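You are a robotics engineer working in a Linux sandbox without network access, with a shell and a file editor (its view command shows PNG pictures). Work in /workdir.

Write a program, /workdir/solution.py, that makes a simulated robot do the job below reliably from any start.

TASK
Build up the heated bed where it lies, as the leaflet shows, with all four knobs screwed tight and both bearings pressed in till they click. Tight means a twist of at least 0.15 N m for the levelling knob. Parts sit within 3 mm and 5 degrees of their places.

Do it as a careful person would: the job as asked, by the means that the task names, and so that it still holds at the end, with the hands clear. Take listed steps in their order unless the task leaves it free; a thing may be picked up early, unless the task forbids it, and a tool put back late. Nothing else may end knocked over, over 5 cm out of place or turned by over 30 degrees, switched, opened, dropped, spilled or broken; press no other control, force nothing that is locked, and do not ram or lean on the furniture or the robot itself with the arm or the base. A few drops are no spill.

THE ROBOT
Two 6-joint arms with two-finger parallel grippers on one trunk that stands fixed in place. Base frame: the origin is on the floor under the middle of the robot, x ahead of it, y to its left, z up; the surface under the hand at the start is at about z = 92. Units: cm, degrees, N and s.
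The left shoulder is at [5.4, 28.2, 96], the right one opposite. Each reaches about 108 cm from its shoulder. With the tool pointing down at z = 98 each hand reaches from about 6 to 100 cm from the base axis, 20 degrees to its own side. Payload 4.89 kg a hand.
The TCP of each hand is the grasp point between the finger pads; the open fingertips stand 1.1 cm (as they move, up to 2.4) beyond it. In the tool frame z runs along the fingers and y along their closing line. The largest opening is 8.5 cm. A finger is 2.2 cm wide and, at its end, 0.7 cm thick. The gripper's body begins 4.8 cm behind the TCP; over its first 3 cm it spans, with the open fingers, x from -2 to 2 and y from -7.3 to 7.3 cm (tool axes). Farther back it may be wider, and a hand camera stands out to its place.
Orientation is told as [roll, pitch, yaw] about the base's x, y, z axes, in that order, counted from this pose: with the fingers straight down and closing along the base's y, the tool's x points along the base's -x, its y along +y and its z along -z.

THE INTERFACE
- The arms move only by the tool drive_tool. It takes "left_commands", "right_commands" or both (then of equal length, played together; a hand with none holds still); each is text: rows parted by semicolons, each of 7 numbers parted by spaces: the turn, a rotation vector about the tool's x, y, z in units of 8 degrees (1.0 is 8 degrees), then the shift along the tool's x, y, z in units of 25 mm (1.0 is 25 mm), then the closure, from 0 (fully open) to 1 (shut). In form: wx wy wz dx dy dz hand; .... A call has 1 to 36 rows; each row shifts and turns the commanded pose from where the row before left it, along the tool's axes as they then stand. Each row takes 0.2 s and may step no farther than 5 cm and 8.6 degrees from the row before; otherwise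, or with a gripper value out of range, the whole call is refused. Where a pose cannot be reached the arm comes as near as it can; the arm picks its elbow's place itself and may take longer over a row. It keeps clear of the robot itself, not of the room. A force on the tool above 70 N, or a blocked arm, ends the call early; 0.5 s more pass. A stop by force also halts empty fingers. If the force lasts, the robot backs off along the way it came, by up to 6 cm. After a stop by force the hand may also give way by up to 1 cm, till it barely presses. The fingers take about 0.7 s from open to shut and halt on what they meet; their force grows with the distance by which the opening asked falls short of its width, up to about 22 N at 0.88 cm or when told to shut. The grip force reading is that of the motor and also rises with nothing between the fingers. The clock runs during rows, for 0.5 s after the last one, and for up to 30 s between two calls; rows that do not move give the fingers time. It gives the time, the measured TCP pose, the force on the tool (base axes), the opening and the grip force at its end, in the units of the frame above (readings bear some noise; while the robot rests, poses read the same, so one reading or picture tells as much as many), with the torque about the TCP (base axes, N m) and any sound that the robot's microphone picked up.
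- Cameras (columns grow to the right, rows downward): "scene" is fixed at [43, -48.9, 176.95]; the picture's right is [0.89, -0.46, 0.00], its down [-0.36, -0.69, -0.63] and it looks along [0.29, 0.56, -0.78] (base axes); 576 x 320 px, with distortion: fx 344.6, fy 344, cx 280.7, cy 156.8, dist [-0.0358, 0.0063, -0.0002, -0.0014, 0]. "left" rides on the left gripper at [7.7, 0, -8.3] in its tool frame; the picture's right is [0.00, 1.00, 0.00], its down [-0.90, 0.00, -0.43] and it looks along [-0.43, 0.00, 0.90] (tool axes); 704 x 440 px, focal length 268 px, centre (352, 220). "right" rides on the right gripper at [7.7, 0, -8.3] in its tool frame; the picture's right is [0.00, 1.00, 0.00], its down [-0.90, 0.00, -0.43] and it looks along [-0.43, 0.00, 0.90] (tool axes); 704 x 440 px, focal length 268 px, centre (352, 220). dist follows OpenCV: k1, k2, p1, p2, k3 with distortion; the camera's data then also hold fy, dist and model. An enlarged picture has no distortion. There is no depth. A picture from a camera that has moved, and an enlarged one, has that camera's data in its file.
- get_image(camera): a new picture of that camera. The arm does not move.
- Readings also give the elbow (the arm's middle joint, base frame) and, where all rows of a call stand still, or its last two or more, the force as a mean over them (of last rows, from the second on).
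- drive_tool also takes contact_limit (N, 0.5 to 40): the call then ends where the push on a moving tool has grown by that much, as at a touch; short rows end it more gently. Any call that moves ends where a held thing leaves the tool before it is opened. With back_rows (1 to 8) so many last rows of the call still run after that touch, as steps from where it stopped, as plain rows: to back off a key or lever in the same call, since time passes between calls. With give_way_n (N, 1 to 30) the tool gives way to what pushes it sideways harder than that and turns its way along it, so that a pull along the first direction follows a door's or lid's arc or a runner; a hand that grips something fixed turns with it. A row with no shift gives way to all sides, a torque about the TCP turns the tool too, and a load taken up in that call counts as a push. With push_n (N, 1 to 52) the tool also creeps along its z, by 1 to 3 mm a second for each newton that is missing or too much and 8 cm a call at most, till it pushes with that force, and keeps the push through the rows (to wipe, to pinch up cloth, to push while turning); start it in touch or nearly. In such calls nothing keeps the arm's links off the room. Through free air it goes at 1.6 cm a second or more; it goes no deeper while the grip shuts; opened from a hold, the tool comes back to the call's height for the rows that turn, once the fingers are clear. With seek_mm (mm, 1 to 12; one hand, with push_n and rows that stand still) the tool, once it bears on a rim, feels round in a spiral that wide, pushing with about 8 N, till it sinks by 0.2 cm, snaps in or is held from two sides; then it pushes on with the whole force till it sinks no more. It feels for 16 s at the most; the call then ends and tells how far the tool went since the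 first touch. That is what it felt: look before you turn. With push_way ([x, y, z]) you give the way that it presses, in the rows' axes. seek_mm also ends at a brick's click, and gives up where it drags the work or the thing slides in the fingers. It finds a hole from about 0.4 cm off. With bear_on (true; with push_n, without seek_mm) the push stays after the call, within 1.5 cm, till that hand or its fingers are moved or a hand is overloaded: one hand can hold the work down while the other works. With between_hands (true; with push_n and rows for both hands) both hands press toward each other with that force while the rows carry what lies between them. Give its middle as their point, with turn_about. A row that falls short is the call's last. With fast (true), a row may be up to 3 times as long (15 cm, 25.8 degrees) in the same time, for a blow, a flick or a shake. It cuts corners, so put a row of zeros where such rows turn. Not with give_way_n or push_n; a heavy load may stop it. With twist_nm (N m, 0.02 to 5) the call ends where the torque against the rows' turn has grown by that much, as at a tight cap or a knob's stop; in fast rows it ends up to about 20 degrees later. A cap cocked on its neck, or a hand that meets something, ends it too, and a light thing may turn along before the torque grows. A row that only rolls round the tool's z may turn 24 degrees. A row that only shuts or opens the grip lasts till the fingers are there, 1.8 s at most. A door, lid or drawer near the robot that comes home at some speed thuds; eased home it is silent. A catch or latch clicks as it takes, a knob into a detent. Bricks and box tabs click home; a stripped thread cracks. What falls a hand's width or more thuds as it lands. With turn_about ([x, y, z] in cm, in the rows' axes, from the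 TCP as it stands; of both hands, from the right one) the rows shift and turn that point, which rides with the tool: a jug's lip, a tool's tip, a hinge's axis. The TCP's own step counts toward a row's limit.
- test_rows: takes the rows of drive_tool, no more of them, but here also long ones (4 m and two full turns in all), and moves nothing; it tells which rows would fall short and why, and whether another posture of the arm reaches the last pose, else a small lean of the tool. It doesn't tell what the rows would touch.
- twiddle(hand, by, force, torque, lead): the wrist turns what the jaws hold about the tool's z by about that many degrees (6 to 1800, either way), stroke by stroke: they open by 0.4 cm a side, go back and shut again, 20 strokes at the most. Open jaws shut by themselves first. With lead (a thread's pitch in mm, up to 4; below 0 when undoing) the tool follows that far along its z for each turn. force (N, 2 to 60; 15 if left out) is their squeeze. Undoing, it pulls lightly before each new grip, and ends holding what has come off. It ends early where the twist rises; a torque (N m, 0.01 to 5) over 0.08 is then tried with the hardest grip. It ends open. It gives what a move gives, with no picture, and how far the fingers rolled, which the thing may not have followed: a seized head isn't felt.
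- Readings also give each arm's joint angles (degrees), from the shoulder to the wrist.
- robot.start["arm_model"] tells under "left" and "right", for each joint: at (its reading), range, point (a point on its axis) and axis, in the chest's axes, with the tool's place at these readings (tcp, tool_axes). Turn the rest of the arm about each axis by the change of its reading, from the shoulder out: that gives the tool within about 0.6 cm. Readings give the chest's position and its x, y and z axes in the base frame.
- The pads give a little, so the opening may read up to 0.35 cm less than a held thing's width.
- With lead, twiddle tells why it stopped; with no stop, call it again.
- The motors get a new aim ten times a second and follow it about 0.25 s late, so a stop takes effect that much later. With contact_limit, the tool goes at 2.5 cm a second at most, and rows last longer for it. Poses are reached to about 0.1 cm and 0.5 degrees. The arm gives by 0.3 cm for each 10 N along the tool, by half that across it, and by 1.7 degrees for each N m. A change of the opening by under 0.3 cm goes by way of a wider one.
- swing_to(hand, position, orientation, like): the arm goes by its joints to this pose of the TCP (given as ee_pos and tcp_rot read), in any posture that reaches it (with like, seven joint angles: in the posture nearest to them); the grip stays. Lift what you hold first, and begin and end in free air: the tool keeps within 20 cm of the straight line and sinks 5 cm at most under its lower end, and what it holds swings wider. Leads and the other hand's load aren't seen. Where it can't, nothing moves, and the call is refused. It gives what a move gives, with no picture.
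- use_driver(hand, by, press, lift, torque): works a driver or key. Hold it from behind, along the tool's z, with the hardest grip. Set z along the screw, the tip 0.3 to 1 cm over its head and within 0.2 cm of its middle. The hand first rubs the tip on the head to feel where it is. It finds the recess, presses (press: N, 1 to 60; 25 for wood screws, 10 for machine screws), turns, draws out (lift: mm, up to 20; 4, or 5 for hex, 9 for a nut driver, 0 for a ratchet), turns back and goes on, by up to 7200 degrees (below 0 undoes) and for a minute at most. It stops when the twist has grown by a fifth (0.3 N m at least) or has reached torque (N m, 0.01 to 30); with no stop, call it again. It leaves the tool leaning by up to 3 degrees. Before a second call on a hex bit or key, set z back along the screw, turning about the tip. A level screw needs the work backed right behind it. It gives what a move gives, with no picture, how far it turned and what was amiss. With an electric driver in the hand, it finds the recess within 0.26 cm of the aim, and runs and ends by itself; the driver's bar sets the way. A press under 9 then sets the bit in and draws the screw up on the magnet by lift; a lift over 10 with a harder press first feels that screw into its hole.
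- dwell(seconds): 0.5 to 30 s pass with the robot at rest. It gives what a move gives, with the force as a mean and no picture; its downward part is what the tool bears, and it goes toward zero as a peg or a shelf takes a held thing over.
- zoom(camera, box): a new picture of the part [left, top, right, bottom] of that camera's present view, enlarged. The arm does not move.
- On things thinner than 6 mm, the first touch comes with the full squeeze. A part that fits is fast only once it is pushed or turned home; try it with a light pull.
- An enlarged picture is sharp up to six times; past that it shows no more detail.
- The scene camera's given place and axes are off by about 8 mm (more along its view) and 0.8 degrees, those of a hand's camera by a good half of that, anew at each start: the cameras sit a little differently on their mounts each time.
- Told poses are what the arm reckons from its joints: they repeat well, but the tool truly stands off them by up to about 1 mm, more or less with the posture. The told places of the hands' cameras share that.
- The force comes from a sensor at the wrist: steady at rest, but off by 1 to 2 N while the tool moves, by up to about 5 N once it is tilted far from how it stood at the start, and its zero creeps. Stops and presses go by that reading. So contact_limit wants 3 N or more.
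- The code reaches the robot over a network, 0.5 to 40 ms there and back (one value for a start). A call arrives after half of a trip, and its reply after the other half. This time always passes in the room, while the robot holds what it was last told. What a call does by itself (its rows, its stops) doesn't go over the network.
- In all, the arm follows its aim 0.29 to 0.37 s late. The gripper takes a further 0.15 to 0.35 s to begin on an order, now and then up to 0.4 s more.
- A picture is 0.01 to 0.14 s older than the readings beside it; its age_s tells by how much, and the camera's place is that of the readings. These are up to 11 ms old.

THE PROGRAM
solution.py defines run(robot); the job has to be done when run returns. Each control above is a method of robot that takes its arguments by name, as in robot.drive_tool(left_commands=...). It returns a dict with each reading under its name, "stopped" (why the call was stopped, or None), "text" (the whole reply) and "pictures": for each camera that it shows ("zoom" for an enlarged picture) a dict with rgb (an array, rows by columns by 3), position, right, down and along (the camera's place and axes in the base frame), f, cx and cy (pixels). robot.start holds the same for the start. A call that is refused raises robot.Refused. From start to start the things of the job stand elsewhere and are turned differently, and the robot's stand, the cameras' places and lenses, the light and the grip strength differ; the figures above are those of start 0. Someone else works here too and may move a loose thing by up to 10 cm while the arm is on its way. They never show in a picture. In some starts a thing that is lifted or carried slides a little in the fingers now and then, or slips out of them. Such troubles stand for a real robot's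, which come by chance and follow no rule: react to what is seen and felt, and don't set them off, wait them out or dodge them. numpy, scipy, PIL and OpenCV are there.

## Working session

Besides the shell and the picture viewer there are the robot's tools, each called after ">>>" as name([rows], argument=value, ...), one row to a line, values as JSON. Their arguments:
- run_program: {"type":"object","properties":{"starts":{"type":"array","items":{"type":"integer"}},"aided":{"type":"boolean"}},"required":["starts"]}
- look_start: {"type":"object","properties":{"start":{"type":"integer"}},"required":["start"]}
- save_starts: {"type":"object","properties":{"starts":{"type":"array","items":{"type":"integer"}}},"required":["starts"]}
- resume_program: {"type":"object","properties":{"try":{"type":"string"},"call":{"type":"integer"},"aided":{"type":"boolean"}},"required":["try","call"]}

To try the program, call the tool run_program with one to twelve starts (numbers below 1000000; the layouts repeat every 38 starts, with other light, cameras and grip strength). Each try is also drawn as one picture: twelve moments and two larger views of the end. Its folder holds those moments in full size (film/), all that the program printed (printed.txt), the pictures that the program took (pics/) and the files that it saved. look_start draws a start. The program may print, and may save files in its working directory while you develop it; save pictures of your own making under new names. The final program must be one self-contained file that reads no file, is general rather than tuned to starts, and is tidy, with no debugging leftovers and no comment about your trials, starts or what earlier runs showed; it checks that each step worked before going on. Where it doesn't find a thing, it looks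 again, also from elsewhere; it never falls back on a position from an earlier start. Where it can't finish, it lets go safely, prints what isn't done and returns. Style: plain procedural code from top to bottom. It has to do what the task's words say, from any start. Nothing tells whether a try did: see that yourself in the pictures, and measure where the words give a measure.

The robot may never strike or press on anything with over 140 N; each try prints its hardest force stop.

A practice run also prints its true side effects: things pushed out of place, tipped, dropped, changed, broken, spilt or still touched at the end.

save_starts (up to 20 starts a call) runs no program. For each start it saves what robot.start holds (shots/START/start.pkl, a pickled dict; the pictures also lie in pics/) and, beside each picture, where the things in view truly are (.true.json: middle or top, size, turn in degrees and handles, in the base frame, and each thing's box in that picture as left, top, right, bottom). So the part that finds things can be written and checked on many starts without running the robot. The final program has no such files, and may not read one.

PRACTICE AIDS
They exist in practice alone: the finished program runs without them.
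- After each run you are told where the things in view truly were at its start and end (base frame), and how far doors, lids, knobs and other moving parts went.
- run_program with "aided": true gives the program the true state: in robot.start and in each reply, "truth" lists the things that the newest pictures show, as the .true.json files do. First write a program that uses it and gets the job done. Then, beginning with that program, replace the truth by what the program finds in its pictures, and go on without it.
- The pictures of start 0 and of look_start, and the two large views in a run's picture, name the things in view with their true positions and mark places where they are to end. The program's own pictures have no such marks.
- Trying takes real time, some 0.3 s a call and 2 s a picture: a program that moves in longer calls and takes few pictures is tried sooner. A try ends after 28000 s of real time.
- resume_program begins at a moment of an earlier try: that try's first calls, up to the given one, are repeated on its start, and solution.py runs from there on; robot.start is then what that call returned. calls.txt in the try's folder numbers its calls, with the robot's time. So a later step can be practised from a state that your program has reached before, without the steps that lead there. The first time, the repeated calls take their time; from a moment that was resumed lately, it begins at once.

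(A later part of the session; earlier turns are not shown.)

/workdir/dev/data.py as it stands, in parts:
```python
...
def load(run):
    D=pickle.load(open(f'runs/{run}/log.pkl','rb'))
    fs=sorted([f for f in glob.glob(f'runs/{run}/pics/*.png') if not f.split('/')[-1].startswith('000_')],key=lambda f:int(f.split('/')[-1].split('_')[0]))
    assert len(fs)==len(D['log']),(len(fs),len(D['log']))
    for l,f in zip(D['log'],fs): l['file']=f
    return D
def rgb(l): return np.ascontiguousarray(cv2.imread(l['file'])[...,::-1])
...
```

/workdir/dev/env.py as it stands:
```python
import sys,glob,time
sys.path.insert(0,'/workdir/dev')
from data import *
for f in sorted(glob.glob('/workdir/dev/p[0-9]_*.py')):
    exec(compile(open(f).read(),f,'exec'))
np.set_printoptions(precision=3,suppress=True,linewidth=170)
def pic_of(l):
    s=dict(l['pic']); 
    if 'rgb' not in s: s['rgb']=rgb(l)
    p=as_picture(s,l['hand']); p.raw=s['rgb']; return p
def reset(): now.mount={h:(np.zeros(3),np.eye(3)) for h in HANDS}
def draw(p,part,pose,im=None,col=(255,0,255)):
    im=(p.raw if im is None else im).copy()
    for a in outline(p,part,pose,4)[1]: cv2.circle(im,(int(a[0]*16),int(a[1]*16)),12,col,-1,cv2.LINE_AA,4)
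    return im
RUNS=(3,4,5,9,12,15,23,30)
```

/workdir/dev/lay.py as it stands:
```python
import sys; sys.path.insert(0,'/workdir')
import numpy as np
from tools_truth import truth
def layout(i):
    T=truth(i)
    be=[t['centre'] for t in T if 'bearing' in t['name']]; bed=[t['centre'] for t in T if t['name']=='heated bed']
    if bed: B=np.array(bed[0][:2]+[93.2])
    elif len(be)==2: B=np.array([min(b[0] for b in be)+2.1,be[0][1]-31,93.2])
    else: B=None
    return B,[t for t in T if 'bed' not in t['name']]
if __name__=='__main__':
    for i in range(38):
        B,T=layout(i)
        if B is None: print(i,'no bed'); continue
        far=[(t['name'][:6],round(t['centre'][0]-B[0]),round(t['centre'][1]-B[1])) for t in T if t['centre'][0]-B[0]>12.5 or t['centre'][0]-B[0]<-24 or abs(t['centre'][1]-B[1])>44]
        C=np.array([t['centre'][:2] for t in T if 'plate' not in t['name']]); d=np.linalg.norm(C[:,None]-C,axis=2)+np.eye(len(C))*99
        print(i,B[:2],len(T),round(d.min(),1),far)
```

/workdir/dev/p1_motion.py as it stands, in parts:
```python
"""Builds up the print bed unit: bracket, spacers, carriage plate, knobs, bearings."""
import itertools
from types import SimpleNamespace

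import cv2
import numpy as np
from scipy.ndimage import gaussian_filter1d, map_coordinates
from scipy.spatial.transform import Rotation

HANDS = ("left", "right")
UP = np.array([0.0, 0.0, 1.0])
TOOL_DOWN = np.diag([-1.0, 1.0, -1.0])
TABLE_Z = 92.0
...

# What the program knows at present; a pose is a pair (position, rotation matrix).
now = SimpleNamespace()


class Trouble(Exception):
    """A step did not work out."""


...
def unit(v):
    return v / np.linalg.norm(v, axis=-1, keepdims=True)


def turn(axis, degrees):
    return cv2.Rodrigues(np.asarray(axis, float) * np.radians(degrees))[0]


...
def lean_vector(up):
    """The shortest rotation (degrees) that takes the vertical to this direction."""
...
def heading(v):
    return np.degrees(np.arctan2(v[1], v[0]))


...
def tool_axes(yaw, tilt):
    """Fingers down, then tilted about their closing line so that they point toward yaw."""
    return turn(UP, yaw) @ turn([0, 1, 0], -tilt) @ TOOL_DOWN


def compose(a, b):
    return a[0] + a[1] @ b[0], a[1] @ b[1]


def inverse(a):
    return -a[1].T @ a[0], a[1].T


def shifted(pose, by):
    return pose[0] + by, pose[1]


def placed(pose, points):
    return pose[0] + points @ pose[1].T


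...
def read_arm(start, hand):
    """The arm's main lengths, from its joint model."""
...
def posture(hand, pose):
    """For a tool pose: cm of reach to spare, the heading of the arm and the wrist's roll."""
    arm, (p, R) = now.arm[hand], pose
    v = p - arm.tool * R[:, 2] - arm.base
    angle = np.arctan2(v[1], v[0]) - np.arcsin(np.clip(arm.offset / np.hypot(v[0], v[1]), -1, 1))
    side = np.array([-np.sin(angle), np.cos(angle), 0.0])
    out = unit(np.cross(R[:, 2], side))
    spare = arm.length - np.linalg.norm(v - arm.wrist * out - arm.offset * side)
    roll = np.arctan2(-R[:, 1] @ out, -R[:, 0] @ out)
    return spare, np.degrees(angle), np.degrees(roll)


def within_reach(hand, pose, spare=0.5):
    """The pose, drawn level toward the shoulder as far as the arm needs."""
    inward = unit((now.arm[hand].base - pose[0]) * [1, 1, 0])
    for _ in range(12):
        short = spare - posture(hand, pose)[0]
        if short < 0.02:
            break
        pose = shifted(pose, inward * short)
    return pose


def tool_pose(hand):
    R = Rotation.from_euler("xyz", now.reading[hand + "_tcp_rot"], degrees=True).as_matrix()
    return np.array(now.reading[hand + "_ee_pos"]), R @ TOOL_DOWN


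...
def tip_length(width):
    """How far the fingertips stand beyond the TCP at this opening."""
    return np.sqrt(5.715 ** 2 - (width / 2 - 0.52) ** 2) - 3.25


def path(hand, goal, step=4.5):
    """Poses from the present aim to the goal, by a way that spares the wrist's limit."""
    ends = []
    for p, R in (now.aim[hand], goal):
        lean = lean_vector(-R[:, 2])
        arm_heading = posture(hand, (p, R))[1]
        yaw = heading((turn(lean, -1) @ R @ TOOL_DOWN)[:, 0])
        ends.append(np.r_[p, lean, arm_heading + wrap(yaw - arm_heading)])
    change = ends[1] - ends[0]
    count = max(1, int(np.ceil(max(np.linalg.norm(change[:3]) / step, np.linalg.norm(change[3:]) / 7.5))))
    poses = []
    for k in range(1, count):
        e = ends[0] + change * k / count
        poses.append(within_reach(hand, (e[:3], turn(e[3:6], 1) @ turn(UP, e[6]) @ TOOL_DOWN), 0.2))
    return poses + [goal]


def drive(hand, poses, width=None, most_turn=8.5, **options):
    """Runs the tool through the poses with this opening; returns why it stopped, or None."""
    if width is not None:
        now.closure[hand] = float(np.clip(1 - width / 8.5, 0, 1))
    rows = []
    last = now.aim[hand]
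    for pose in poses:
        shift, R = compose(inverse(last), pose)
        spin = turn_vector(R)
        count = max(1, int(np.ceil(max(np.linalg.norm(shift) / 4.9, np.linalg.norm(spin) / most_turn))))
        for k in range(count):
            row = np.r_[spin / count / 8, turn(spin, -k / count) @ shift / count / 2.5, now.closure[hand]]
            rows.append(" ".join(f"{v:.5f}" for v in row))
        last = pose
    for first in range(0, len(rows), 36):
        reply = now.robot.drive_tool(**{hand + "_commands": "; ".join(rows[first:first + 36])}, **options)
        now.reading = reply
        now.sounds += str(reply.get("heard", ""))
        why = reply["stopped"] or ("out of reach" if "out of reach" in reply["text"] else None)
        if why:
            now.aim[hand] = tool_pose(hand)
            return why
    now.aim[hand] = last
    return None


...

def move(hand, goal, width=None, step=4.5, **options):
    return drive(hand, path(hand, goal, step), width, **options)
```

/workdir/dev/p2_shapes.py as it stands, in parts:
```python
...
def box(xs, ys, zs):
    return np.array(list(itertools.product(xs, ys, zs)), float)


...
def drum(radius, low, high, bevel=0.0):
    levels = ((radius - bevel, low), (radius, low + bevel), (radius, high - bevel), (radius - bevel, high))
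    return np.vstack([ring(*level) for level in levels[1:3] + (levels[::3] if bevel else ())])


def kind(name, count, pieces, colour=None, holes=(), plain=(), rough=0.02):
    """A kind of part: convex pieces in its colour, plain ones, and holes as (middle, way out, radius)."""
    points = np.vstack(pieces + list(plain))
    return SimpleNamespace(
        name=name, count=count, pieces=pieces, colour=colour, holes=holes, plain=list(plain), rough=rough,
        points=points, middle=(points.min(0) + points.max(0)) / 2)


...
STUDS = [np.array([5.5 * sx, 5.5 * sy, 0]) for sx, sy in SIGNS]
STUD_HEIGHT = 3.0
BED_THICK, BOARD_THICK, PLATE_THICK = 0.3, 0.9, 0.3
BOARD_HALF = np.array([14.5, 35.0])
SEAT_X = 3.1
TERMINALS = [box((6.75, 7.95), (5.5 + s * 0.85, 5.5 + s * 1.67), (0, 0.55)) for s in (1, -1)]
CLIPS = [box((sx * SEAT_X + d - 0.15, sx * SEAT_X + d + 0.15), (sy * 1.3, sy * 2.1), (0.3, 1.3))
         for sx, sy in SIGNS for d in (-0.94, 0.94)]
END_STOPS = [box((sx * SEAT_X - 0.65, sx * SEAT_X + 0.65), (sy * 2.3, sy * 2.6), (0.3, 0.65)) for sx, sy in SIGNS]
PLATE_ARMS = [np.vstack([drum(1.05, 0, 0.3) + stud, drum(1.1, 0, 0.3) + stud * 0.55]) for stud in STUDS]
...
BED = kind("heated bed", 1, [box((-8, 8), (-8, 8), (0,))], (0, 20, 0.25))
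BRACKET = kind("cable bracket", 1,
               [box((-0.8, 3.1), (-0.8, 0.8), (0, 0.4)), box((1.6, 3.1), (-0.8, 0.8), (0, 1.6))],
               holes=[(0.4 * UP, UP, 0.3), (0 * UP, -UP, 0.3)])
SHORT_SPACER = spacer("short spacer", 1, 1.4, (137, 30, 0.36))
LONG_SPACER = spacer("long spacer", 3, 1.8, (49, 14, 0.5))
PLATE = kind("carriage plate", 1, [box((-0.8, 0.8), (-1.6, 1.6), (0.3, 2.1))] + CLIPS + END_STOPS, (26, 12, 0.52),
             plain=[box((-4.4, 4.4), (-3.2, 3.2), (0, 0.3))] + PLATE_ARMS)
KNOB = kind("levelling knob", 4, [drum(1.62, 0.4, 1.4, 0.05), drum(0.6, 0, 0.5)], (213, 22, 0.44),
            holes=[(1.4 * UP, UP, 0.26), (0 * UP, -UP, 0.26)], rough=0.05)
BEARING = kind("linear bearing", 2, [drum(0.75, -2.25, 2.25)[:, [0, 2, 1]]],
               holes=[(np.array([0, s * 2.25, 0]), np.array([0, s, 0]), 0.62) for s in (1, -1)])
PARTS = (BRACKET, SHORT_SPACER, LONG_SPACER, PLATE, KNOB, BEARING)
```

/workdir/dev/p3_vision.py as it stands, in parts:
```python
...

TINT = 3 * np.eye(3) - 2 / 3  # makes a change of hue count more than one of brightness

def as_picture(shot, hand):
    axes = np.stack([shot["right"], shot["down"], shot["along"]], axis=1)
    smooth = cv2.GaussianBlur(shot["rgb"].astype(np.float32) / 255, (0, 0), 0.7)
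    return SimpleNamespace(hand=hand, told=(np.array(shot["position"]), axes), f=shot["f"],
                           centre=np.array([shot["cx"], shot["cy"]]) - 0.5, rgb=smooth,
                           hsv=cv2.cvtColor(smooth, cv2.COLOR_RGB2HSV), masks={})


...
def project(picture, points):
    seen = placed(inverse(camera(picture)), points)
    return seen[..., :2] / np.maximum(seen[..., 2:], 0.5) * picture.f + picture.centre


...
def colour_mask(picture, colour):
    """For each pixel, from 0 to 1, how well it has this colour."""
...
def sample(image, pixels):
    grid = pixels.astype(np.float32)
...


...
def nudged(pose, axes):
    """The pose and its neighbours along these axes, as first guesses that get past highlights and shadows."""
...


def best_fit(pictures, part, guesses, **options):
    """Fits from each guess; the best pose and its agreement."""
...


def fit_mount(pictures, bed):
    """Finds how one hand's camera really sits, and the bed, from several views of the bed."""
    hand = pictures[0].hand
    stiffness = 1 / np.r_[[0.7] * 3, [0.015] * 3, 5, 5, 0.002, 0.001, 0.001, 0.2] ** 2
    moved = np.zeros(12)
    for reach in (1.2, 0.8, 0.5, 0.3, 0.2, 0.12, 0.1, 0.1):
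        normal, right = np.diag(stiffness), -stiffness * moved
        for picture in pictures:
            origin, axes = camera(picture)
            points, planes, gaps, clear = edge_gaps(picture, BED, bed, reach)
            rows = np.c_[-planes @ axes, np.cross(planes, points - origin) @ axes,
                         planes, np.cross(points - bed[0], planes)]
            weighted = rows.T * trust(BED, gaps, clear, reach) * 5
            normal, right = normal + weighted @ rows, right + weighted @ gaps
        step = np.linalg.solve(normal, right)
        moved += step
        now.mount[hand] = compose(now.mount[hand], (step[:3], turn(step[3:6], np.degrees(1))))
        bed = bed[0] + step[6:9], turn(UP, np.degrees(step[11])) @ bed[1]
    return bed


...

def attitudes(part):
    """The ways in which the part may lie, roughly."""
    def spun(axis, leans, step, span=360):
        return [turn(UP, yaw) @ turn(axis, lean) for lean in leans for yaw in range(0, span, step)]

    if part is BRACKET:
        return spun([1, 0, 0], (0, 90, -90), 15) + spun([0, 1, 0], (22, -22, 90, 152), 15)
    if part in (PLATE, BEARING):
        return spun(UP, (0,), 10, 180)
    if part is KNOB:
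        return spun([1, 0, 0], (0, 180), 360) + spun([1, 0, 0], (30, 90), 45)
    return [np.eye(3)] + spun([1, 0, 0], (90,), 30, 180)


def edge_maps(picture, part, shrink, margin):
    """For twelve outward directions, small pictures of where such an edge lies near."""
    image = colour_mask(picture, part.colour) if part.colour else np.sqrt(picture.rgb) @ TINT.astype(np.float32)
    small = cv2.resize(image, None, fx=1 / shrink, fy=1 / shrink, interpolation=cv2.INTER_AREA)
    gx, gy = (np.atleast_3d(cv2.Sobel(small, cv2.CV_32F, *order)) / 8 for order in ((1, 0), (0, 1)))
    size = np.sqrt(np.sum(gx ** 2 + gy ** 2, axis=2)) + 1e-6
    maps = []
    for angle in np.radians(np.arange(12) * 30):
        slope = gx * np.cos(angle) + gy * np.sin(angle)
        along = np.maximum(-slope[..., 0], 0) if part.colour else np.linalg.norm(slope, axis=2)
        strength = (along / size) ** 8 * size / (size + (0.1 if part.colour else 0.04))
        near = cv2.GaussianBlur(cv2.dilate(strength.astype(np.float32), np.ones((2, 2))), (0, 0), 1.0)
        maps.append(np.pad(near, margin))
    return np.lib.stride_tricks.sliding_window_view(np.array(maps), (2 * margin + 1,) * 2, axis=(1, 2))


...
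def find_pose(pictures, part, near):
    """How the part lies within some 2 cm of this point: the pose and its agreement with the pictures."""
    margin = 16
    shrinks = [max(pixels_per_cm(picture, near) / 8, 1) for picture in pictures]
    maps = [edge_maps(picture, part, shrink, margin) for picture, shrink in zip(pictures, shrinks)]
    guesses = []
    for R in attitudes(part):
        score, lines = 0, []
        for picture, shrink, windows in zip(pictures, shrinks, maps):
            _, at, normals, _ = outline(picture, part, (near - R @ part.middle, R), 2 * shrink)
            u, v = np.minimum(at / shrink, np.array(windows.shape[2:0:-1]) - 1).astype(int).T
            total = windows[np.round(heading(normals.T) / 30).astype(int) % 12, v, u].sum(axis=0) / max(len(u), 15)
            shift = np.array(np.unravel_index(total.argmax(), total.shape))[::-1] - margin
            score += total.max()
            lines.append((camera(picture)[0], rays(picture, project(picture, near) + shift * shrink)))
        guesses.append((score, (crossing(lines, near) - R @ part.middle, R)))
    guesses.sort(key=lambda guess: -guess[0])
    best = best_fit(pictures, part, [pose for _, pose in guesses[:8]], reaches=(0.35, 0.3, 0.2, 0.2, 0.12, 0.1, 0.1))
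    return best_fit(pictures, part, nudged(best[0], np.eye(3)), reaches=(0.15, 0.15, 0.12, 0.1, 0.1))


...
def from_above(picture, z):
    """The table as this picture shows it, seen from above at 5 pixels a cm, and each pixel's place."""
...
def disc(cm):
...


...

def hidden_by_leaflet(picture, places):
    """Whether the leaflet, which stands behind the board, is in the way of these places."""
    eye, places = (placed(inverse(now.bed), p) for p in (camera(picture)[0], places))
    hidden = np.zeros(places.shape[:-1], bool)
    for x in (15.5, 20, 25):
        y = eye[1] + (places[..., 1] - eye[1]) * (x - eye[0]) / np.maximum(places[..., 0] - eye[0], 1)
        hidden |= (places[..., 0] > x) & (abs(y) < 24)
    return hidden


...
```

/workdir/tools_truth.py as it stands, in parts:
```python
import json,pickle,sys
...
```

View /workdir/pics/o.png

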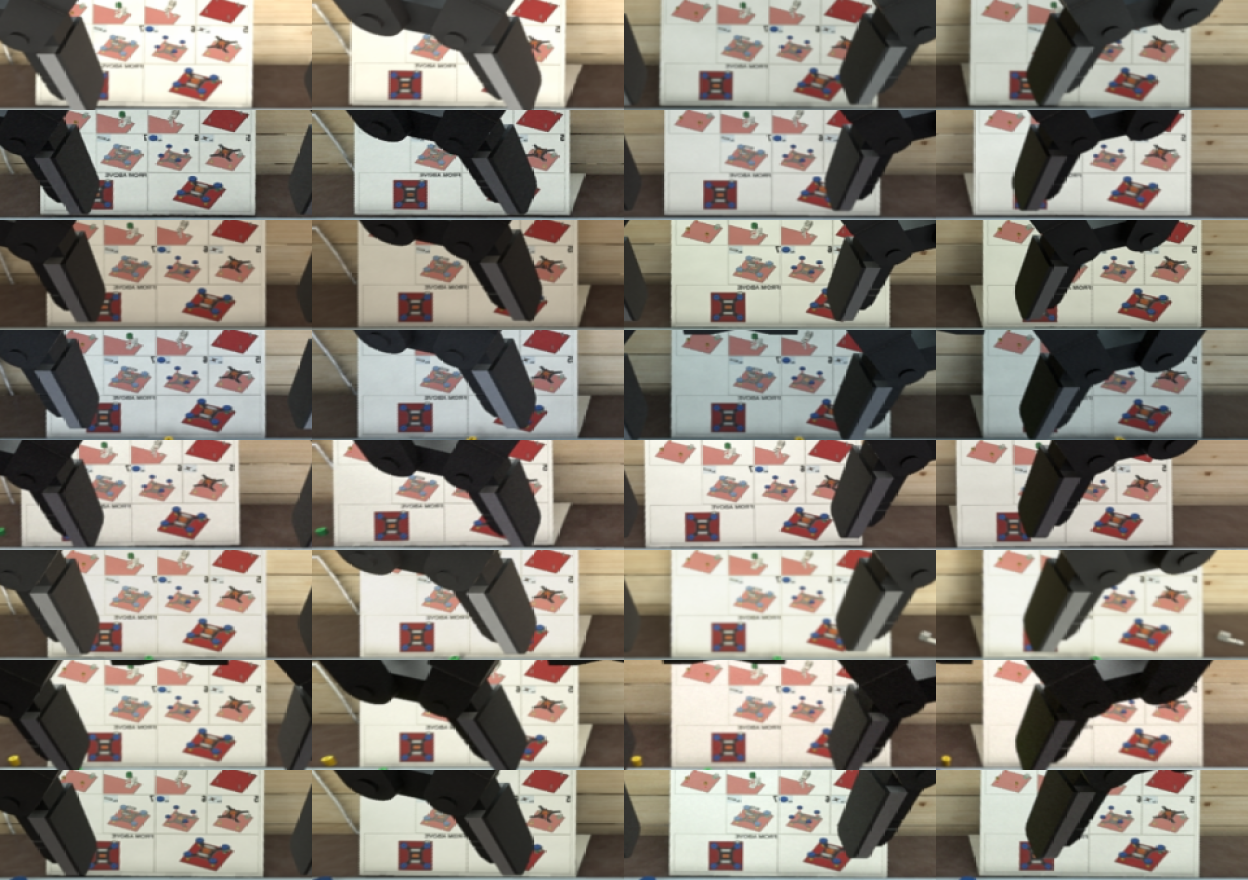

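```bash
cd /workdir; python - <<'E'
s=open('dev/p1_motion.py').read()
s=s.replace('''import itertools
from types''','''import functools
import itertools
from types''')
s=s.replace("gaussian_filter1d, map_coordinates","gaussian_filter1d, maximum_filter1d")
s=s.replace('''    """For a tool pose: cm of reach to spare, the heading of the arm and the wrist's roll."""''','''    """For a tool pose: cm of reach to spare, the arm's heading, the wrist's roll and its first joint's place."""''')
s=s.replace('''    spare = arm.length - np.linalg.norm(v - arm.wrist * out - arm.offset * side)
    roll = np.arctan2(-R[:, 1] @ out, -R[:, 0] @ out)
    return spare, np.degrees(angle), np.degrees(roll)
''','''    return SimpleNamespace(
        spare=arm.length - np.linalg.norm(v - arm.wrist * out - arm.offset * side), heading=np.degrees(angle),
        roll=np.degrees(np.arctan2(-R[:, 1] @ out, -R[:, 0] @ out)), wrist=arm.base + v - arm.wrist * out)
''')
s=s.replace("posture(hand, pose)[0]","posture(hand, pose).spare").replace("posture(hand, (p, R))[1]","posture(hand, (p, R)).heading")
s=s.replace('''def placed(pose, points):''','''def spun(pose, point, degrees):
    """The pose, turned about the vertical through this point."""
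    R = turn(UP, degrees)
    return point + R @ (pose[0] - point), R @ pose[1]


def lean(pose):
    return np.linalg.norm(lean_vector(pose[1][:, 2]))


def placed(pose, points):''')
s=s.replace('''TOOL_DOWN = np''','''ORIGIN = (np.zeros(3), np.eye(3))
TOOL_DOWN = np''')
s=s.replace('''HANDS = ("left", "right")
UP = np.array([0.0, 0.0, 1.0])''','''HANDS = ("left", "right")
SIDE = {"left": 1, "right": -1}
AHEAD, LEFT, UP = np.eye(3)''')
s=s.replace("turn([0, 1, 0], -tilt)","turn(LEFT, -tilt)")
s=s[:s.index("def move(hand")].rstrip()+"\n"
s=s.replace('''        if why:
            now.aim[hand] = tool_pose(hand)
            return why
''','''        if why: note("   stop:", why, reply["text"][:0])  #dbg
        if why or "push_n" in options:
            now.aim[hand] = tool_pose(hand)
            return why
''')
open('dev/p1_motion.py','w').write(s)

s=open('dev/p2_shapes.py').read()
a=s.index("def kind("); b=s.index("SIGNS =")
s=s[:a]+'''def kind(name, count, pieces, colour=None, holes=(), holds=(), plain=(), rough=0.02, floor=0.2):
    """A kind of part. It has convex pieces in its colour and plain ones, holes as (middle, way out,
    radius) and holds as (closing line, or None for any level one; middle; width; depth of the
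    fingertips beyond it). The fingertips stay floor cm over its foot; its outline is rough by so much."""
    points = np.vstack(pieces + list(plain))
    return SimpleNamespace(
        name=name, count=count, pieces=pieces, colour=colour, holes=holes, holds=holds, plain=list(plain),
        rough=rough, floor=floor, points=points, middle=(points.min(0) + points.max(0)) / 2)


def spacer(name, count, height, colour):
    return kind(name, count, [drum(0.8, 0, height, 0.08)], colour,
                holes=[(height * UP, UP, 0.3), (0 * UP, -UP, 0.3)],
                holds=[(None, height / 2 * UP, 1.6, height / 2 - 0.4)])


'''+s[b:]
a=s.index("BRACKET = kind(")
s=s[:a]+'''BRACKET = kind("cable bracket", 1,
               [box((-0.8, 3.1), (-0.8, 0.8), (0, 0.4)), box((1.6, 3.1), (-0.8, 0.8), (0, 1.6))],
               holes=[(0.4 * UP, UP, 0.3), (0 * UP, -UP, 0.3)],
               holds=[(LEFT, np.array([2.35, 0, 1.25]), 1.6, 0.5), (AHEAD, np.array([1.15, 0, 0.2]), 3.9, 0.5)])
SHORT_SPACER = spacer("short spacer", 1, 1.4, (137, 30, 0.36))
LONG_SPACER = spacer("long spacer", 3, 1.8, (49, 14, 0.5))
PLATE = kind("carriage plate", 1, [box((-0.8, 0.8), (-1.6, 1.6), (0.3, 2.1))] + CLIPS + END_STOPS, (26, 12, 0.52),
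             holds=[(LEFT, 1.2 * UP, 3.2, 0.6)], plain=[box((-4.4, 4.4), (-3.2, 3.2), (0, 0.3))] + PLATE_ARMS,
             floor=0.55)
KNOB = kind("levelling knob", 4, [drum(1.62, 0.4, 1.4, 0.05), drum(0.6, 0, 0.5)], (213, 22, 0.44),
            holes=[(1.4 * UP, UP, 0.26), (0 * UP, -UP, 0.26)], holds=[(None, 0.9 * UP, 3.3, 0.4)], rough=0.05)
BEARING = kind("linear bearing", 2, [drum(0.75, -2.25, 2.25)[:, [0, 2, 1]] + 0.75 * UP],
               holes=[(0.75 * UP + 2.25 * way, way, 0.62) for way in (LEFT, -LEFT)],
               holds=[(LEFT, 0.8 * UP, 4.5, 0.25)], floor=0.5)
SPACERS = (SHORT_SPACER, LONG_SPACER)
PARTS = (BRACKET, SHORT_SPACER, LONG_SPACER, PLATE, KNOB, BEARING)
'''
s=s.replace('''    return SimpleNamespace(
        name=name, count=count, pieces=pieces, colour=colour, holes=holes, holds=holds, plain=list(plain),
        rough=rough, floor=floor, points=points, middle=(points.min(0) + points.max(0)) / 2)
''','''    return Record(
        name=name, count=count, pieces=pieces, colour=colour, holes=holes, holds=holds, plain=list(plain),
        rough=rough, floor=floor, points=points, middle=(points.min(0) + points.max(0)) / 2)
''')
open('dev/p2_shapes.py','w').write(s)

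s=open('dev/p1_motion.py').read()
s=s.replace('''from types import SimpleNamespace
''','')
s=s.replace('''# What the program knows at present; a pose is a pair (position, rotation matrix).
now = SimpleNamespace()


class Trouble(Exception):
    """A step did not work out."""
''','''
class Record:
    """A bundle of named values."""

    def __init__(self, **values):
        vars(self).update(values)


class Trouble(Exception):
    """A step did not work out."""


# What the program knows at present. A pose is a pair (position, rotation matrix).
now = Record()
''').replace("SimpleNamespace","Record")
open('dev/p1_motion.py','w').write(s)

s=open('dev/p3_vision.py').read().replace("SimpleNamespace","Record")
a=s.index("def attitudes(part)"); b=s.index("def edge_maps")
s=s[:a]+'''def attitudes(part):
    """The ways in which the part may lie, roughly."""
    def tipped(axis, leans, step, span=360):
        return [turn(UP, yaw) @ turn(axis, by) for by in leans for yaw in range(0, span, step)]

    if part is BRACKET:
        return tipped(AHEAD, (0, 90, -90), 15) + tipped(LEFT, (22, -22, 90, 152), 15)
    if part in (PLATE, BEARING):
        return tipped(UP, (0,), 10, 180)
    if part is KNOB:
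        return tipped(AHEAD, (0, 180), 360) + tipped(AHEAD, (30, 90), 45)
    return [np.eye(3)] + tipped(AHEAD, (90,), 30, 180)


def plainest(part, pose):
    """The same pose, with the part's symmetry used up so that it is as near upright as can be."""
    R = pose[1]
    if part is BEARING:
        across = unit(np.cross(R[:, 1], UP))
        R = np.stack([across, R[:, 1], np.cross(across, R[:, 1])], axis=1)
    elif part is KNOB or part in SPACERS:
        up = R[:, 2] if part is KNOB or R[2, 2] >= 0 else -R[:, 2]
        R = turn(UP, heading(up)) @ turn(LEFT, np.linalg.norm(lean_vector(up)))
    return placed(pose, part.middle) - R @ part.middle, R


'''+s[b:]
s=s.replace("some 2 cm of this point","some 3 cm of this point").replace("margin = 16","margin = 16 if part.colour else 24")
s=s.replace("some 3 cm of this point","2 or 3 cm of this point")
s=s.replace('''    return best_fit(pictures, part, nudged(best[0], np.eye(3)), reaches=(0.15, 0.15, 0.12, 0.1, 0.1))
''','''    pose, score = best_fit(pictures, part, nudged(best[0], np.eye(3)), reaches=(0.15, 0.15, 0.12, 0.1, 0.1))
    return plainest(part, pose), score
''')
s=s.replace('''def fit_mount(pictures, bed):
    """Finds how one hand's camera really sits, and the bed, from several views of the bed."""
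    hand = pictures[0].hand
    stiffness = 1 / np.r_[[0.7] * 3, [0.015] * 3, 5, 5, 0.002, 0.001, 0.001, 0.2] ** 2''','''def fit_mount(pictures, bed, height_give):
    """Finds how one hand's camera really sits, and the bed, from several views of the bed."""
    hand = pictures[0].hand
    stiffness = 1 / np.r_[[0.7] * 3, [0.015] * 3, 5, 5, height_give, 0.001, 0.001, 0.2] ** 2''')
a=s.index("def hidden_by_leaflet")
s=s[:a]+'''def on_leaflet(y, up):
    """Places on the leaflet, which leans back from just behind the board; up counts from the bed."""
    return placed(now.bed, np.stack(np.broadcast_arrays(15.2 + 0.57 * up, y, up), axis=-1))


def leaflet_edge(picture):
    """How far the leaflet's paper reaches to the side of this picture's hand."""
    y, up = np.meshgrid(np.arange(0, 30, 0.25) * SIDE[picture.hand], np.arange(2, 9, 0.25))
    white = np.percentile(sample(picture.rgb, project(picture, on_leaflet(y, up))).min(axis=2), 75, axis=0)
    return y[0][white > 0.7 * white.max()][-1]


def accounted_for(picture):
    """The pixels that show the leaflet or a thing that is known for sure."""
    mask = np.zeros(picture.rgb.shape[:2], np.uint8)
    solids = [placed(thing.pose, piece) for thing in now.things if thing.score > SURE
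              for piece in thing.part.pieces + thing.part.plain]
    solids.append(on_leaflet(np.array([[now.leaflet["left"]], [now.leaflet["right"]]]), np.array([-0.5, 26])))
    for corners in solids:
        pixels = project(picture, corners.reshape(-1, 3)).astype(np.int32)
        cv2.fillConvexPoly(mask, cv2.convexHull(pixels), 1)
    return cv2.dilate(mask, np.ones((5, 5)))


def peaks(weight, places, least, apart):
    """The places of the highest weights, highest first and this far apart."""
    found = []
    while weight.max() > least and len(found) < 8:
        found.append(places[np.unravel_index(weight.argmax(), weight.shape)])
        weight = weight * (np.linalg.norm(places - found[-1], axis=2) > apart)
    return found


def spots(picture, part):
    """Places that may hold this part: by its colour or, for the pale ones, by a small, sharp, bright patch."""
    pixels, places, shown = from_above(picture, now.bed[0][2] + 0.3)
    shown &= sample(accounted_for(picture), pixels) == 0
    if part.colour:
        weight = cv2.GaussianBlur(sample(colour_mask(picture, part.colour), pixels) * shown, (0, 0), 3)
        return peaks(weight, places, 0.42, 8 if part is PLATE else 2.2 * np.ptp(part.points[:, 0]) ** 0.5)
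    bright = np.sqrt(sample(picture.rgb, pixels)[..., 0])
    pale = shown & (sample(picture.hsv, pixels)[..., 1] < 0.35) & (bright > 0.8 * np.percentile(bright[shown], 85))
    patch = np.clip(cv2.morphologyEx(bright, cv2.MORPH_TOPHAT, disc(4)) - 0.03, 0, 0.12) * pale
    gx, gy = (cv2.Sobel(bright, cv2.CV_32F, *order) / 8 * shown for order in ((1, 0), (0, 1)))
    xx, yy, xy = (cv2.GaussianBlur(g, (0, 0), 6) for g in (gx * gx, gy * gy, gx * gy))
    weight = np.maximum(xx * yy - xy * xy, 0) ** 0.25 * np.clip(cv2.GaussianBlur(patch, (0, 0), 3) / 0.02, 0, 1)
    strip = cv2.morphologyEx(cv2.morphologyEx(weight, cv2.MORPH_CLOSE, disc(2)), cv2.MORPH_OPEN, np.ones((45, 1)))
    weight -= 0.7 * np.minimum(strip, weight)
    weight[np.all(abs(placed(inverse(now.bed), places)[..., :2]) < 9, axis=2)] *= 0.3
    return peaks(cv2.GaussianBlur(weight, (0, 0), 2), places, 0.003, 3.5)
'''
s=s.replace('''TINT = 3''','''LIKELY, SURE = 0.5, 0.7  # agreements of a fitted outline with the pictures
TINT = 3''')
open('dev/p3_vision.py','w').write(s)
E
cat > dev/p4_plan.py <<'E'


# ---------------------------------------------------------------- room for the gripper

MAP_CORNER, MAP_SIZE = np.array([10.0, -100.0]), np.array([600, 1000])


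def cells(points):
    return np.clip(np.round((points[..., :2] - MAP_CORNER) * 5).astype(np.int32), 0, MAP_SIZE - 1)


def height_map(without=None, widen=0.2):
    """How high things stand over the table, at 5 cells a cm, each widened by so much."""
    low = -BED_THICK - BOARD_THICK
    fixed = [box(*(np.outer(BOARD_HALF, (-1, 1))), (low, -BED_THICK)), box((-8.8, 8.8), (-8.8, 8.8), (0,))]
    fixed += TERMINALS + [drum(0.25, 0, STUD_HEIGHT) + stud for stud in STUDS]
    solids = [placed(now.bed, piece) for piece in fixed]
    edges = np.array([[now.leaflet["left"] + 0.7], [now.leaflet["right"] - 0.7]])
    solids += [on_leaflet(edges, np.array([up - 1.5, up + 1.5])).reshape(-1, 3) for up in range(0, 27)]
    solids += [placed(thing.pose, piece) for thing in now.things if thing is not without
               for piece in thing.part.pieces + thing.part.plain]
    heights = np.full(MAP_SIZE[::-1], now.bed[0][2] + low, np.float32)
    for corners in sorted(solids, key=lambda corners: corners[:, 2].max()):
        cv2.fillConvexPoly(heights, cv2.convexHull(cells(corners)), float(corners[:, 2].max()))
    return cv2.dilate(heights, disc(2 * widen + 0.1))


def over(heights, points):
    """By how much the points clear the map."""
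    u, v = cells(points).T
    return np.min(points[:, 2] - heights[v, u])


@functools.lru_cache(maxsize=None)
def gripper(width):
    """Points that fill the fingers, their links, the body and the camera, in the tool's frame."""
    tip, gap = tip_length(width), width / 2
    halves = [((-1.1, 1.1), (gap, gap + 0.75), (tip - 3.4, tip), 0.45),
              ((-0.8, 0.8), (gap + 0.75, gap + 1.6), (tip - 3.4, tip - 0.6), 0.55),
              ((-2, 2), (gap, gap + 3.2), (-4.8, tip - 3.4), 1.1),
              ((-2, 2), (0.5, 7.3), (-7.8, -4.8), 1.5),
              ((-4.5, 4.5), (1, 4.5), (-24, -7.8), 3),
              ((4.5, 11), (1, 3), (-13, -7), 2)]
    points = np.vstack([box(*(np.linspace(a, b, int(np.ceil((b - a) / step)) + 1) for a, b in spans))
                        for *spans, step in halves])
    return np.vstack([points, points * (1, -1, 1)])


def strain(hand, pose, rise, widths, heights, room=0.15):
    """How awkward it is to stand at this pose and rise from it, with these openings; inf if it can't be."""
    arm = posture(hand, pose)
    spare = min(arm.spare, posture(hand, shifted(pose, rise * UP)).spare)
    if spare < 0.5 or abs(arm.roll) > 166 or over(heights, arm.wrist[None]) < 9:
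        return np.inf
    if any(over(heights, placed(pose, gripper(width))) < room for width in widths):
        return np.inf
    return (arm.roll / 100) ** 2 + 0.4 * max(0, 3 - spare)


# ---------------------------------------------------------------- choosing a grip

WIDE_OPEN, JUST_OPEN = 1.4, 0.9  # added to a part's width, to take it and to let it go


def grips(thing, tilts, offsets):
    """Ways to hold the thing, easiest first: (cost, tool pose in the thing's frame, width)."""
    found = []
    R = thing.pose[1]
    for line, middle, width, depth in thing.part.holds:
        lines = [line, -line] if line is not None else [turn(UP, a) @ LEFT for a in range(0, 360, 15)]
        for closing in (R @ line for line in lines):
            if abs(closing[2]) > (0.05 if line is None else 0.45):
                continue
            across = unit(np.cross(UP, closing))
            straight = np.stack([across, closing, np.cross(across, closing)], axis=1)
            for tilt, offset, less in itertools.product(tilts, offsets, np.arange(0, depth + 0.16, 0.1)):
                axes = R.T @ straight @ turn(LEFT, -tilt)
                at = middle + axes @ (offset, 0, depth - less - tip_length(width))
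                cost = (tilt / 15) ** 2 / 2 + abs(tilt) / 20 + 3 * less + 1.5 * abs(offset)
                found.append((cost, (at, axes), width))
    return sorted(found, key=lambda grip: grip[0])


def best_plan(thing, candidates, targets):
    """The easiest way for one hand to take the thing to one of the targets, or None.
    For a grip, targets gives (cost, the thing's pose there, rise over it), easiest first."""
    heights = height_map(without=thing)
    floor = placed(thing.pose, thing.part.points)[:, 2].min() + thing.part.floor
    best = Record(cost=np.inf)
    for cost, grip, width in candidates:
        if cost >= best.cost:
            break
        pick = compose(thing.pose, grip)
        if placed(pick, gripper(width))[:, 2].min() < floor:
            continue
        for hand in HANDS:
            so_far = cost + strain(hand, pick, 2, (width + WIDE_OPEN, width), heights)
            for more, pose, rise in targets(grip) if so_far < best.cost else ():
                if so_far + more >= best.cost:
                    break
                place = compose(pose, grip)
                total = so_far + more + strain(hand, place, rise, (width + JUST_OPEN, width), heights)
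                if thing.part is KNOB and total < best.cost:
                    total += strain(hand, spun(place, pose[0], -FIRST_TURN), 0, (width + JUST_OPEN,), heights) / 4
                if total < best.cost:
                    best = Record(cost=total, hand=hand, grip=grip, width=width, pose=pose)
    return best if best.cost < np.inf else None


def hover_height(part, seat):
    """How far over its seat a part is held for a last look."""
    if part is BEARING:
        return 2.0
    return now.bed[0][2] + STUD_HEIGHT + 1.0 - seat[0][2]


def plan_to_seat(thing, seats):
    step = {BRACKET: 360, PLATE: 180, BEARING: 180}.get(thing.part, 15)
    targets = [(0, spun(seat, seat[0], yaw), hover_height(thing.part, seat))
               for seat in seats for yaw in range(0, 360, step)]
    return best_plan(thing, grips(thing, (0, 10, 15, 20, 25, 30, -10, -20), (0,)), lambda grip: targets)


def free_spot(thing):
    """A level place in front of the board, with room around it, that both arms reach with ease."""
    radius = np.ptp(thing.part.points[:, 0]) * 0.7 + 3
    highest = height_map(without=thing, widen=radius)
    table = now.bed[0][2] - BED_THICK - BOARD_THICK
    places = [np.array([now.bed[0][0] - BOARD_HALF[0] - radius - back, y, table])
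              for back in (2, 6, 10) for y in range(-24, 25, 3)]
    places = [place for place in places if over(highest, place[None]) > -0.01]
    if not places:
        raise Trouble("no free place on the table")
    return min(places, key=lambda place: abs(place[1]) - place[0] + 0.1 * np.linalg.norm(place - thing.pose[0]))


def set_down_targets(thing, spot, grip):
    """Poses at the spot in which the held thing is upright, or so nearly that it falls upright.
    One that is held too near its foot for that goes on its side first."""
    part = thing.part
    up = grip[1].T @ UP
    if part in SPACERS and up[2] > 0:
        up = -up
    upright = np.degrees(np.arctan2(up[0], -up[2]))
    found = []
    for quarter, spare in itertools.product((0, 1), (0, 10, 20, 30) if part is BRACKET else (0, 10, 18)):
        tilt = upright - np.sign(upright) * (90 * quarter + spare)
        if -62 < tilt < 36 and spare <= abs(upright) and (abs(upright) > 100 or not quarter):
            for yaw in range(0, 360, 30):
                R = tool_axes(yaw, tilt) @ grip[1].T
                at = spot - R @ part.middle
                at[2] = spot[2] - (part.points @ R[2]).min()
                found.append(((tilt / 15) ** 2 / 4 + spare / 4 + 20 * quarter, (at, R), 3))
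    return sorted(found, key=lambda target: target[0])


def plan_to_table(thing):
    spot = free_spot(thing)
    lying = lean(thing.pose) > 50
    candidates = grips(thing, range(-60, 36, 5 if lying else 10), (0, 0.3, -0.3, 0.6, -0.6, 0.9, -0.9)[:7 if lying else 1])
    return best_plan(thing, candidates, functools.partial(set_down_targets, thing, spot))


FIRST_TURN = 50
KNOB_OPEN, KNOB_HOLD = 4.3, 2.9


def knob_grip(foot, yaw, tilt):
    _, middle, width, depth = KNOB.holds[0]
    axes = tool_axes(yaw, tilt)
    return foot + middle + axes[:, 2] * (depth - tilt / 150 - tip_length(width)), axes


def plan_strokes(knob, seat):
    """The hand, tilt and span of yaw for the longest strokes that turn this knob."""
    heights = height_map(without=knob)
    plans = []
    for hand, tilt in itertools.product(HANDS, (0, 20, 30)):
        ahead = heading(seat[0] - now.arm[hand].base)
        yaws = ahead + np.arange(-180, 181, 6)
        fine = [strain(hand, knob_grip(seat[0], yaw, tilt), 3, (KNOB_OPEN, 3.3), heights, 0.08) < np.inf for yaw in yaws]
        for usable, run in itertools.groupby(range(len(yaws)), fine.__getitem__):
            run = yaws[list(run)]
            if usable:
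                spare = posture(hand, knob_grip(seat[0], run.mean(), tilt)).spare
                plans.append((np.ptp(run) - tilt + min(spare, 8), Record(hand=hand, tilt=tilt, first=run[-1], last=run[0])))
    if not plans or max(plan[0] for plan in plans) < 10:
        raise Trouble("no hand can turn the knob")
    return max(plans, key=lambda plan: plan[0])[1]
E
cat > dev/t_plan.py <<'E'
exec(open('dev/env.py').read())
from lay import layout
import pickle
def note(*a): pass
K={p.name:p for p in PARTS}
def thing_of(t,B):
    part=K[t['name']]; c=np.array(t['centre']); tilt=t['tilt']; R=turn(UP,t['yaw']+90); loc=c-B
    out=np.array([np.sign(loc[0]),0,0]) if abs(abs(loc[0])-14.5)<abs(abs(loc[1])-35) else np.array([0,np.sign(loc[1]),0])
    if part is BEARING: R=np.eye(3)
    elif tilt==90 and part is BRACKET: R=turn(UP,90)@turn(AHEAD,-90)
    elif tilt: R=turn(np.cross(UP,out),tilt)@R
    pose=plainest(part,(c-R@part.middle,R))
    if tilt in(0,90) or part is BEARING:
        low=placed(pose,part.points)[:,2].min(); pose=shifted(pose,UP*(min((92,92.2,92.9),key=lambda z:abs(z-low))-low))
    return Record(part=part,pose=pose,score=1,fitted=False)
def seats_of(part):
    z={BRACKET:0,SHORT_SPACER:.4,LONG_SPACER:0,PLATE:1.8,KNOB:2.1,BEARING:2.1}[part]
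    P={BRACKET:STUDS[:1],SHORT_SPACER:STUDS[:1],LONG_SPACER:STUDS[1:],PLATE:[0*UP],KNOB:STUDS,BEARING:[SEAT_X*AHEAD,-SEAT_X*AHEAD]}[part]
    return [compose(now.bed,(p+z*UP,np.eye(3))) for p in P]
def tl(R): return round(np.degrees(np.arctan2(-R[2,0],-R[2,2])))
def desc(t,p):
    a=compose(t.pose,p.grip); b=compose(p.pose,p.grip)
    return f"{p.hand[0].upper()}{tl(a[1])}"+(f">{tl(b[1])}/{lean(plainest(t.part,p.pose)):.0f}" if lean(t.pose)>3 else '')+f"({p.cost:.1f})"
if __name__=='__main__':
 for i in ([int(a) for a in sys.argv[1:]] or range(38)):
    s=pickle.load(open(f'shots/{i}/start.pkl','rb')); now.arm={h:read_arm(s,h) for h in HANDS}
    B,T=layout(i); now.bed=(B,np.eye(3)); now.leaflet={'left':21,'right':-21 if i!=12 else -26}; now.things=[thing_of(t,B) for t in T]; out=[]; t0=time.time(); worst=0
    for part in PARTS:
        seats=seats_of(part); o=part.name[:2]+':'
        for t in sorted([t for t in now.things if t.part is part],key=lambda t:-t.pose[0][1]):
            for k in range(3):
                t1=time.time()
                p=plan_to_seat(t,seats) if lean(t.pose)<8 else None
                if p and (p.cost<7 or k): worst=max(worst,time.time()-t1); break
                q=plan_to_table(t); worst=max(worst,time.time()-t1)
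                if not q: break
                o+='~'+desc(t,q); R=plainest(part,q.pose)[1]; t.pose=(q.pose[0]*[1,1,0]+92*UP,turn(UP,heading(R[:,0])))
            if not p: o+='FAIL '; seat=seats.pop(); t.pose=seat; continue
            o+=desc(t,p); j=np.argmin([np.linalg.norm(s[0]-p.pose[0]) for s in seats]); t.pose=seats.pop(j)
            if part is KNOB: q=plan_strokes(t,t.pose); o+=f"[{q.hand[0]}{q.tilt}:{q.first-q.last:.0f}]"
            o+=' '
        out.append(o)
    print(i,''.join(out),f'{time.time()-t0:.0f}/{worst:.0f}s',flush=True)
E
timeout 550 python dev/t_plan.py 0 1 3 4 9 12 15 30
```

```text
0 ca:L0(3.0) sh:R25(4.1) lo:R0(0.2) L0(0.5) R25(3.8) ca:L0(0.0) le:L0(0.1)[l0:330] L0(0.1)[l0:324] L0(0.1)[l0:330] R15(1.3)[l20:108] li:L15(2.5) ~L0(0.0)~L0(0.0)~L0(0.0)FAIL  3/1s
1 ca:~L20(2.3)L-20(5.8) sh:R20(3.3) lo:L0(0.0) R0(0.0) R10(1.4) ca:L10(1.4) le:R0(0.1)[r0:330] R10(0.8)[l0:330] R15(1.4)[l30:78] R25(3.8)[r30:78] li:L15(2.6) ~L0(0.0)~L0(0.0)~L0(0.0)FAIL  5/2s
3 ca:~R-30>-60/120(11.0)L0(0.4) sh:L0(0.6) lo:L0(0.0) R0(0.0) R0(0.2) ca:L0>-4/0(0.2) le:R0(0.1)[r0:330] L0(0.1)[l0:330] R0(0.3)[r0:330] R10(0.8)[l0:330] li:L15(2.5) ~L0(0.0)~L0(0.0)~L0(0.0)FAIL  2/1s
4 ca:L20(4.0) sh:R15(2.6) lo:R0(0.0) R10(0.7) ~R-30>-60/60(9.4)R0(0.0) ca:R0(1.7) le:~R10>28/56(1.7)R0(0.1)[l0:330] R0(0.1)[r0:330] R10(0.8)[r20:72] ~R-10>-8/16(2.0)L15(2.2)[r30:84] li:~L0(0.0)~L0(0.0)~L0(0.0)FAIL ~L0(0.0)~L0(0.0)~L0(0.0)FAIL  4/2s
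9 ca:~R-30>-60/120(10.9)L10(2.2) sh:L10(0.8) lo:L15(2.0) ~L-30>-60/60(8.8)R0(0.0) R10(0.7) ca:L0(0.5) le:R0(0.1)[l0:330] R0(0.1)[r0:330] R10(0.8)[r20:90] R15(1.7)[l20:90] li:L15(2.5) ~L0(0.0)~L0(0.0)~L0(0.0)FAIL  4/1s
12 ca:L0(0.3) sh:~R20(3.6)L0(0.0) lo:L10(1.2) L0(0.0) L10(1.2) ca:L0(0.7) le:L0(0.1)[l0:324] ~R10>5/10(1.5)L0(0.1)[l0:330] R0(0.3)[r0:330] R20(3.2)[l0:330] li:~L0(0.0)~L0(0.0)~L0(0.0)FAIL ~L0(0.0)~L0(0.0)~L0(0.0)FAIL  2/0s
15 ca:L10(2.4) sh:L10(0.8) lo:R0(0.0) R0(0.0) FAIL ca:L0(0.7) le:~L10>25/50(1.5)L0(0.1)[l0:324] L0(0.1)[l0:330] ~R0>13/26(0.3)R0(0.1)[r0:330] ~R-10>-35/70(2.8)R0(0.1)[r0:330] li:~L0(0.0)~L0(0.0)~L0(0.0)FAIL ~L0(0.0)~L0(0.0)~L0(0.0)FAIL  2/0s
30 ca:L10(1.4) sh:~R-30>-60/60(8.4)L10(0.7) lo:L0(0.0) L0(0.0) R25(4.2) ca:L0(0.0) le:L0(0.1)[l0:324] L0(0.1)[l0:330] R30(4.6)[l20:90] ~R20(2.7)L10(0.8)[l0:330] li:~L0(0.0)~L0(0.0)~L0(0.0)FAIL ~L0(0.0)~L0(0.0)~L0(0.0)FAIL  5/2s
```

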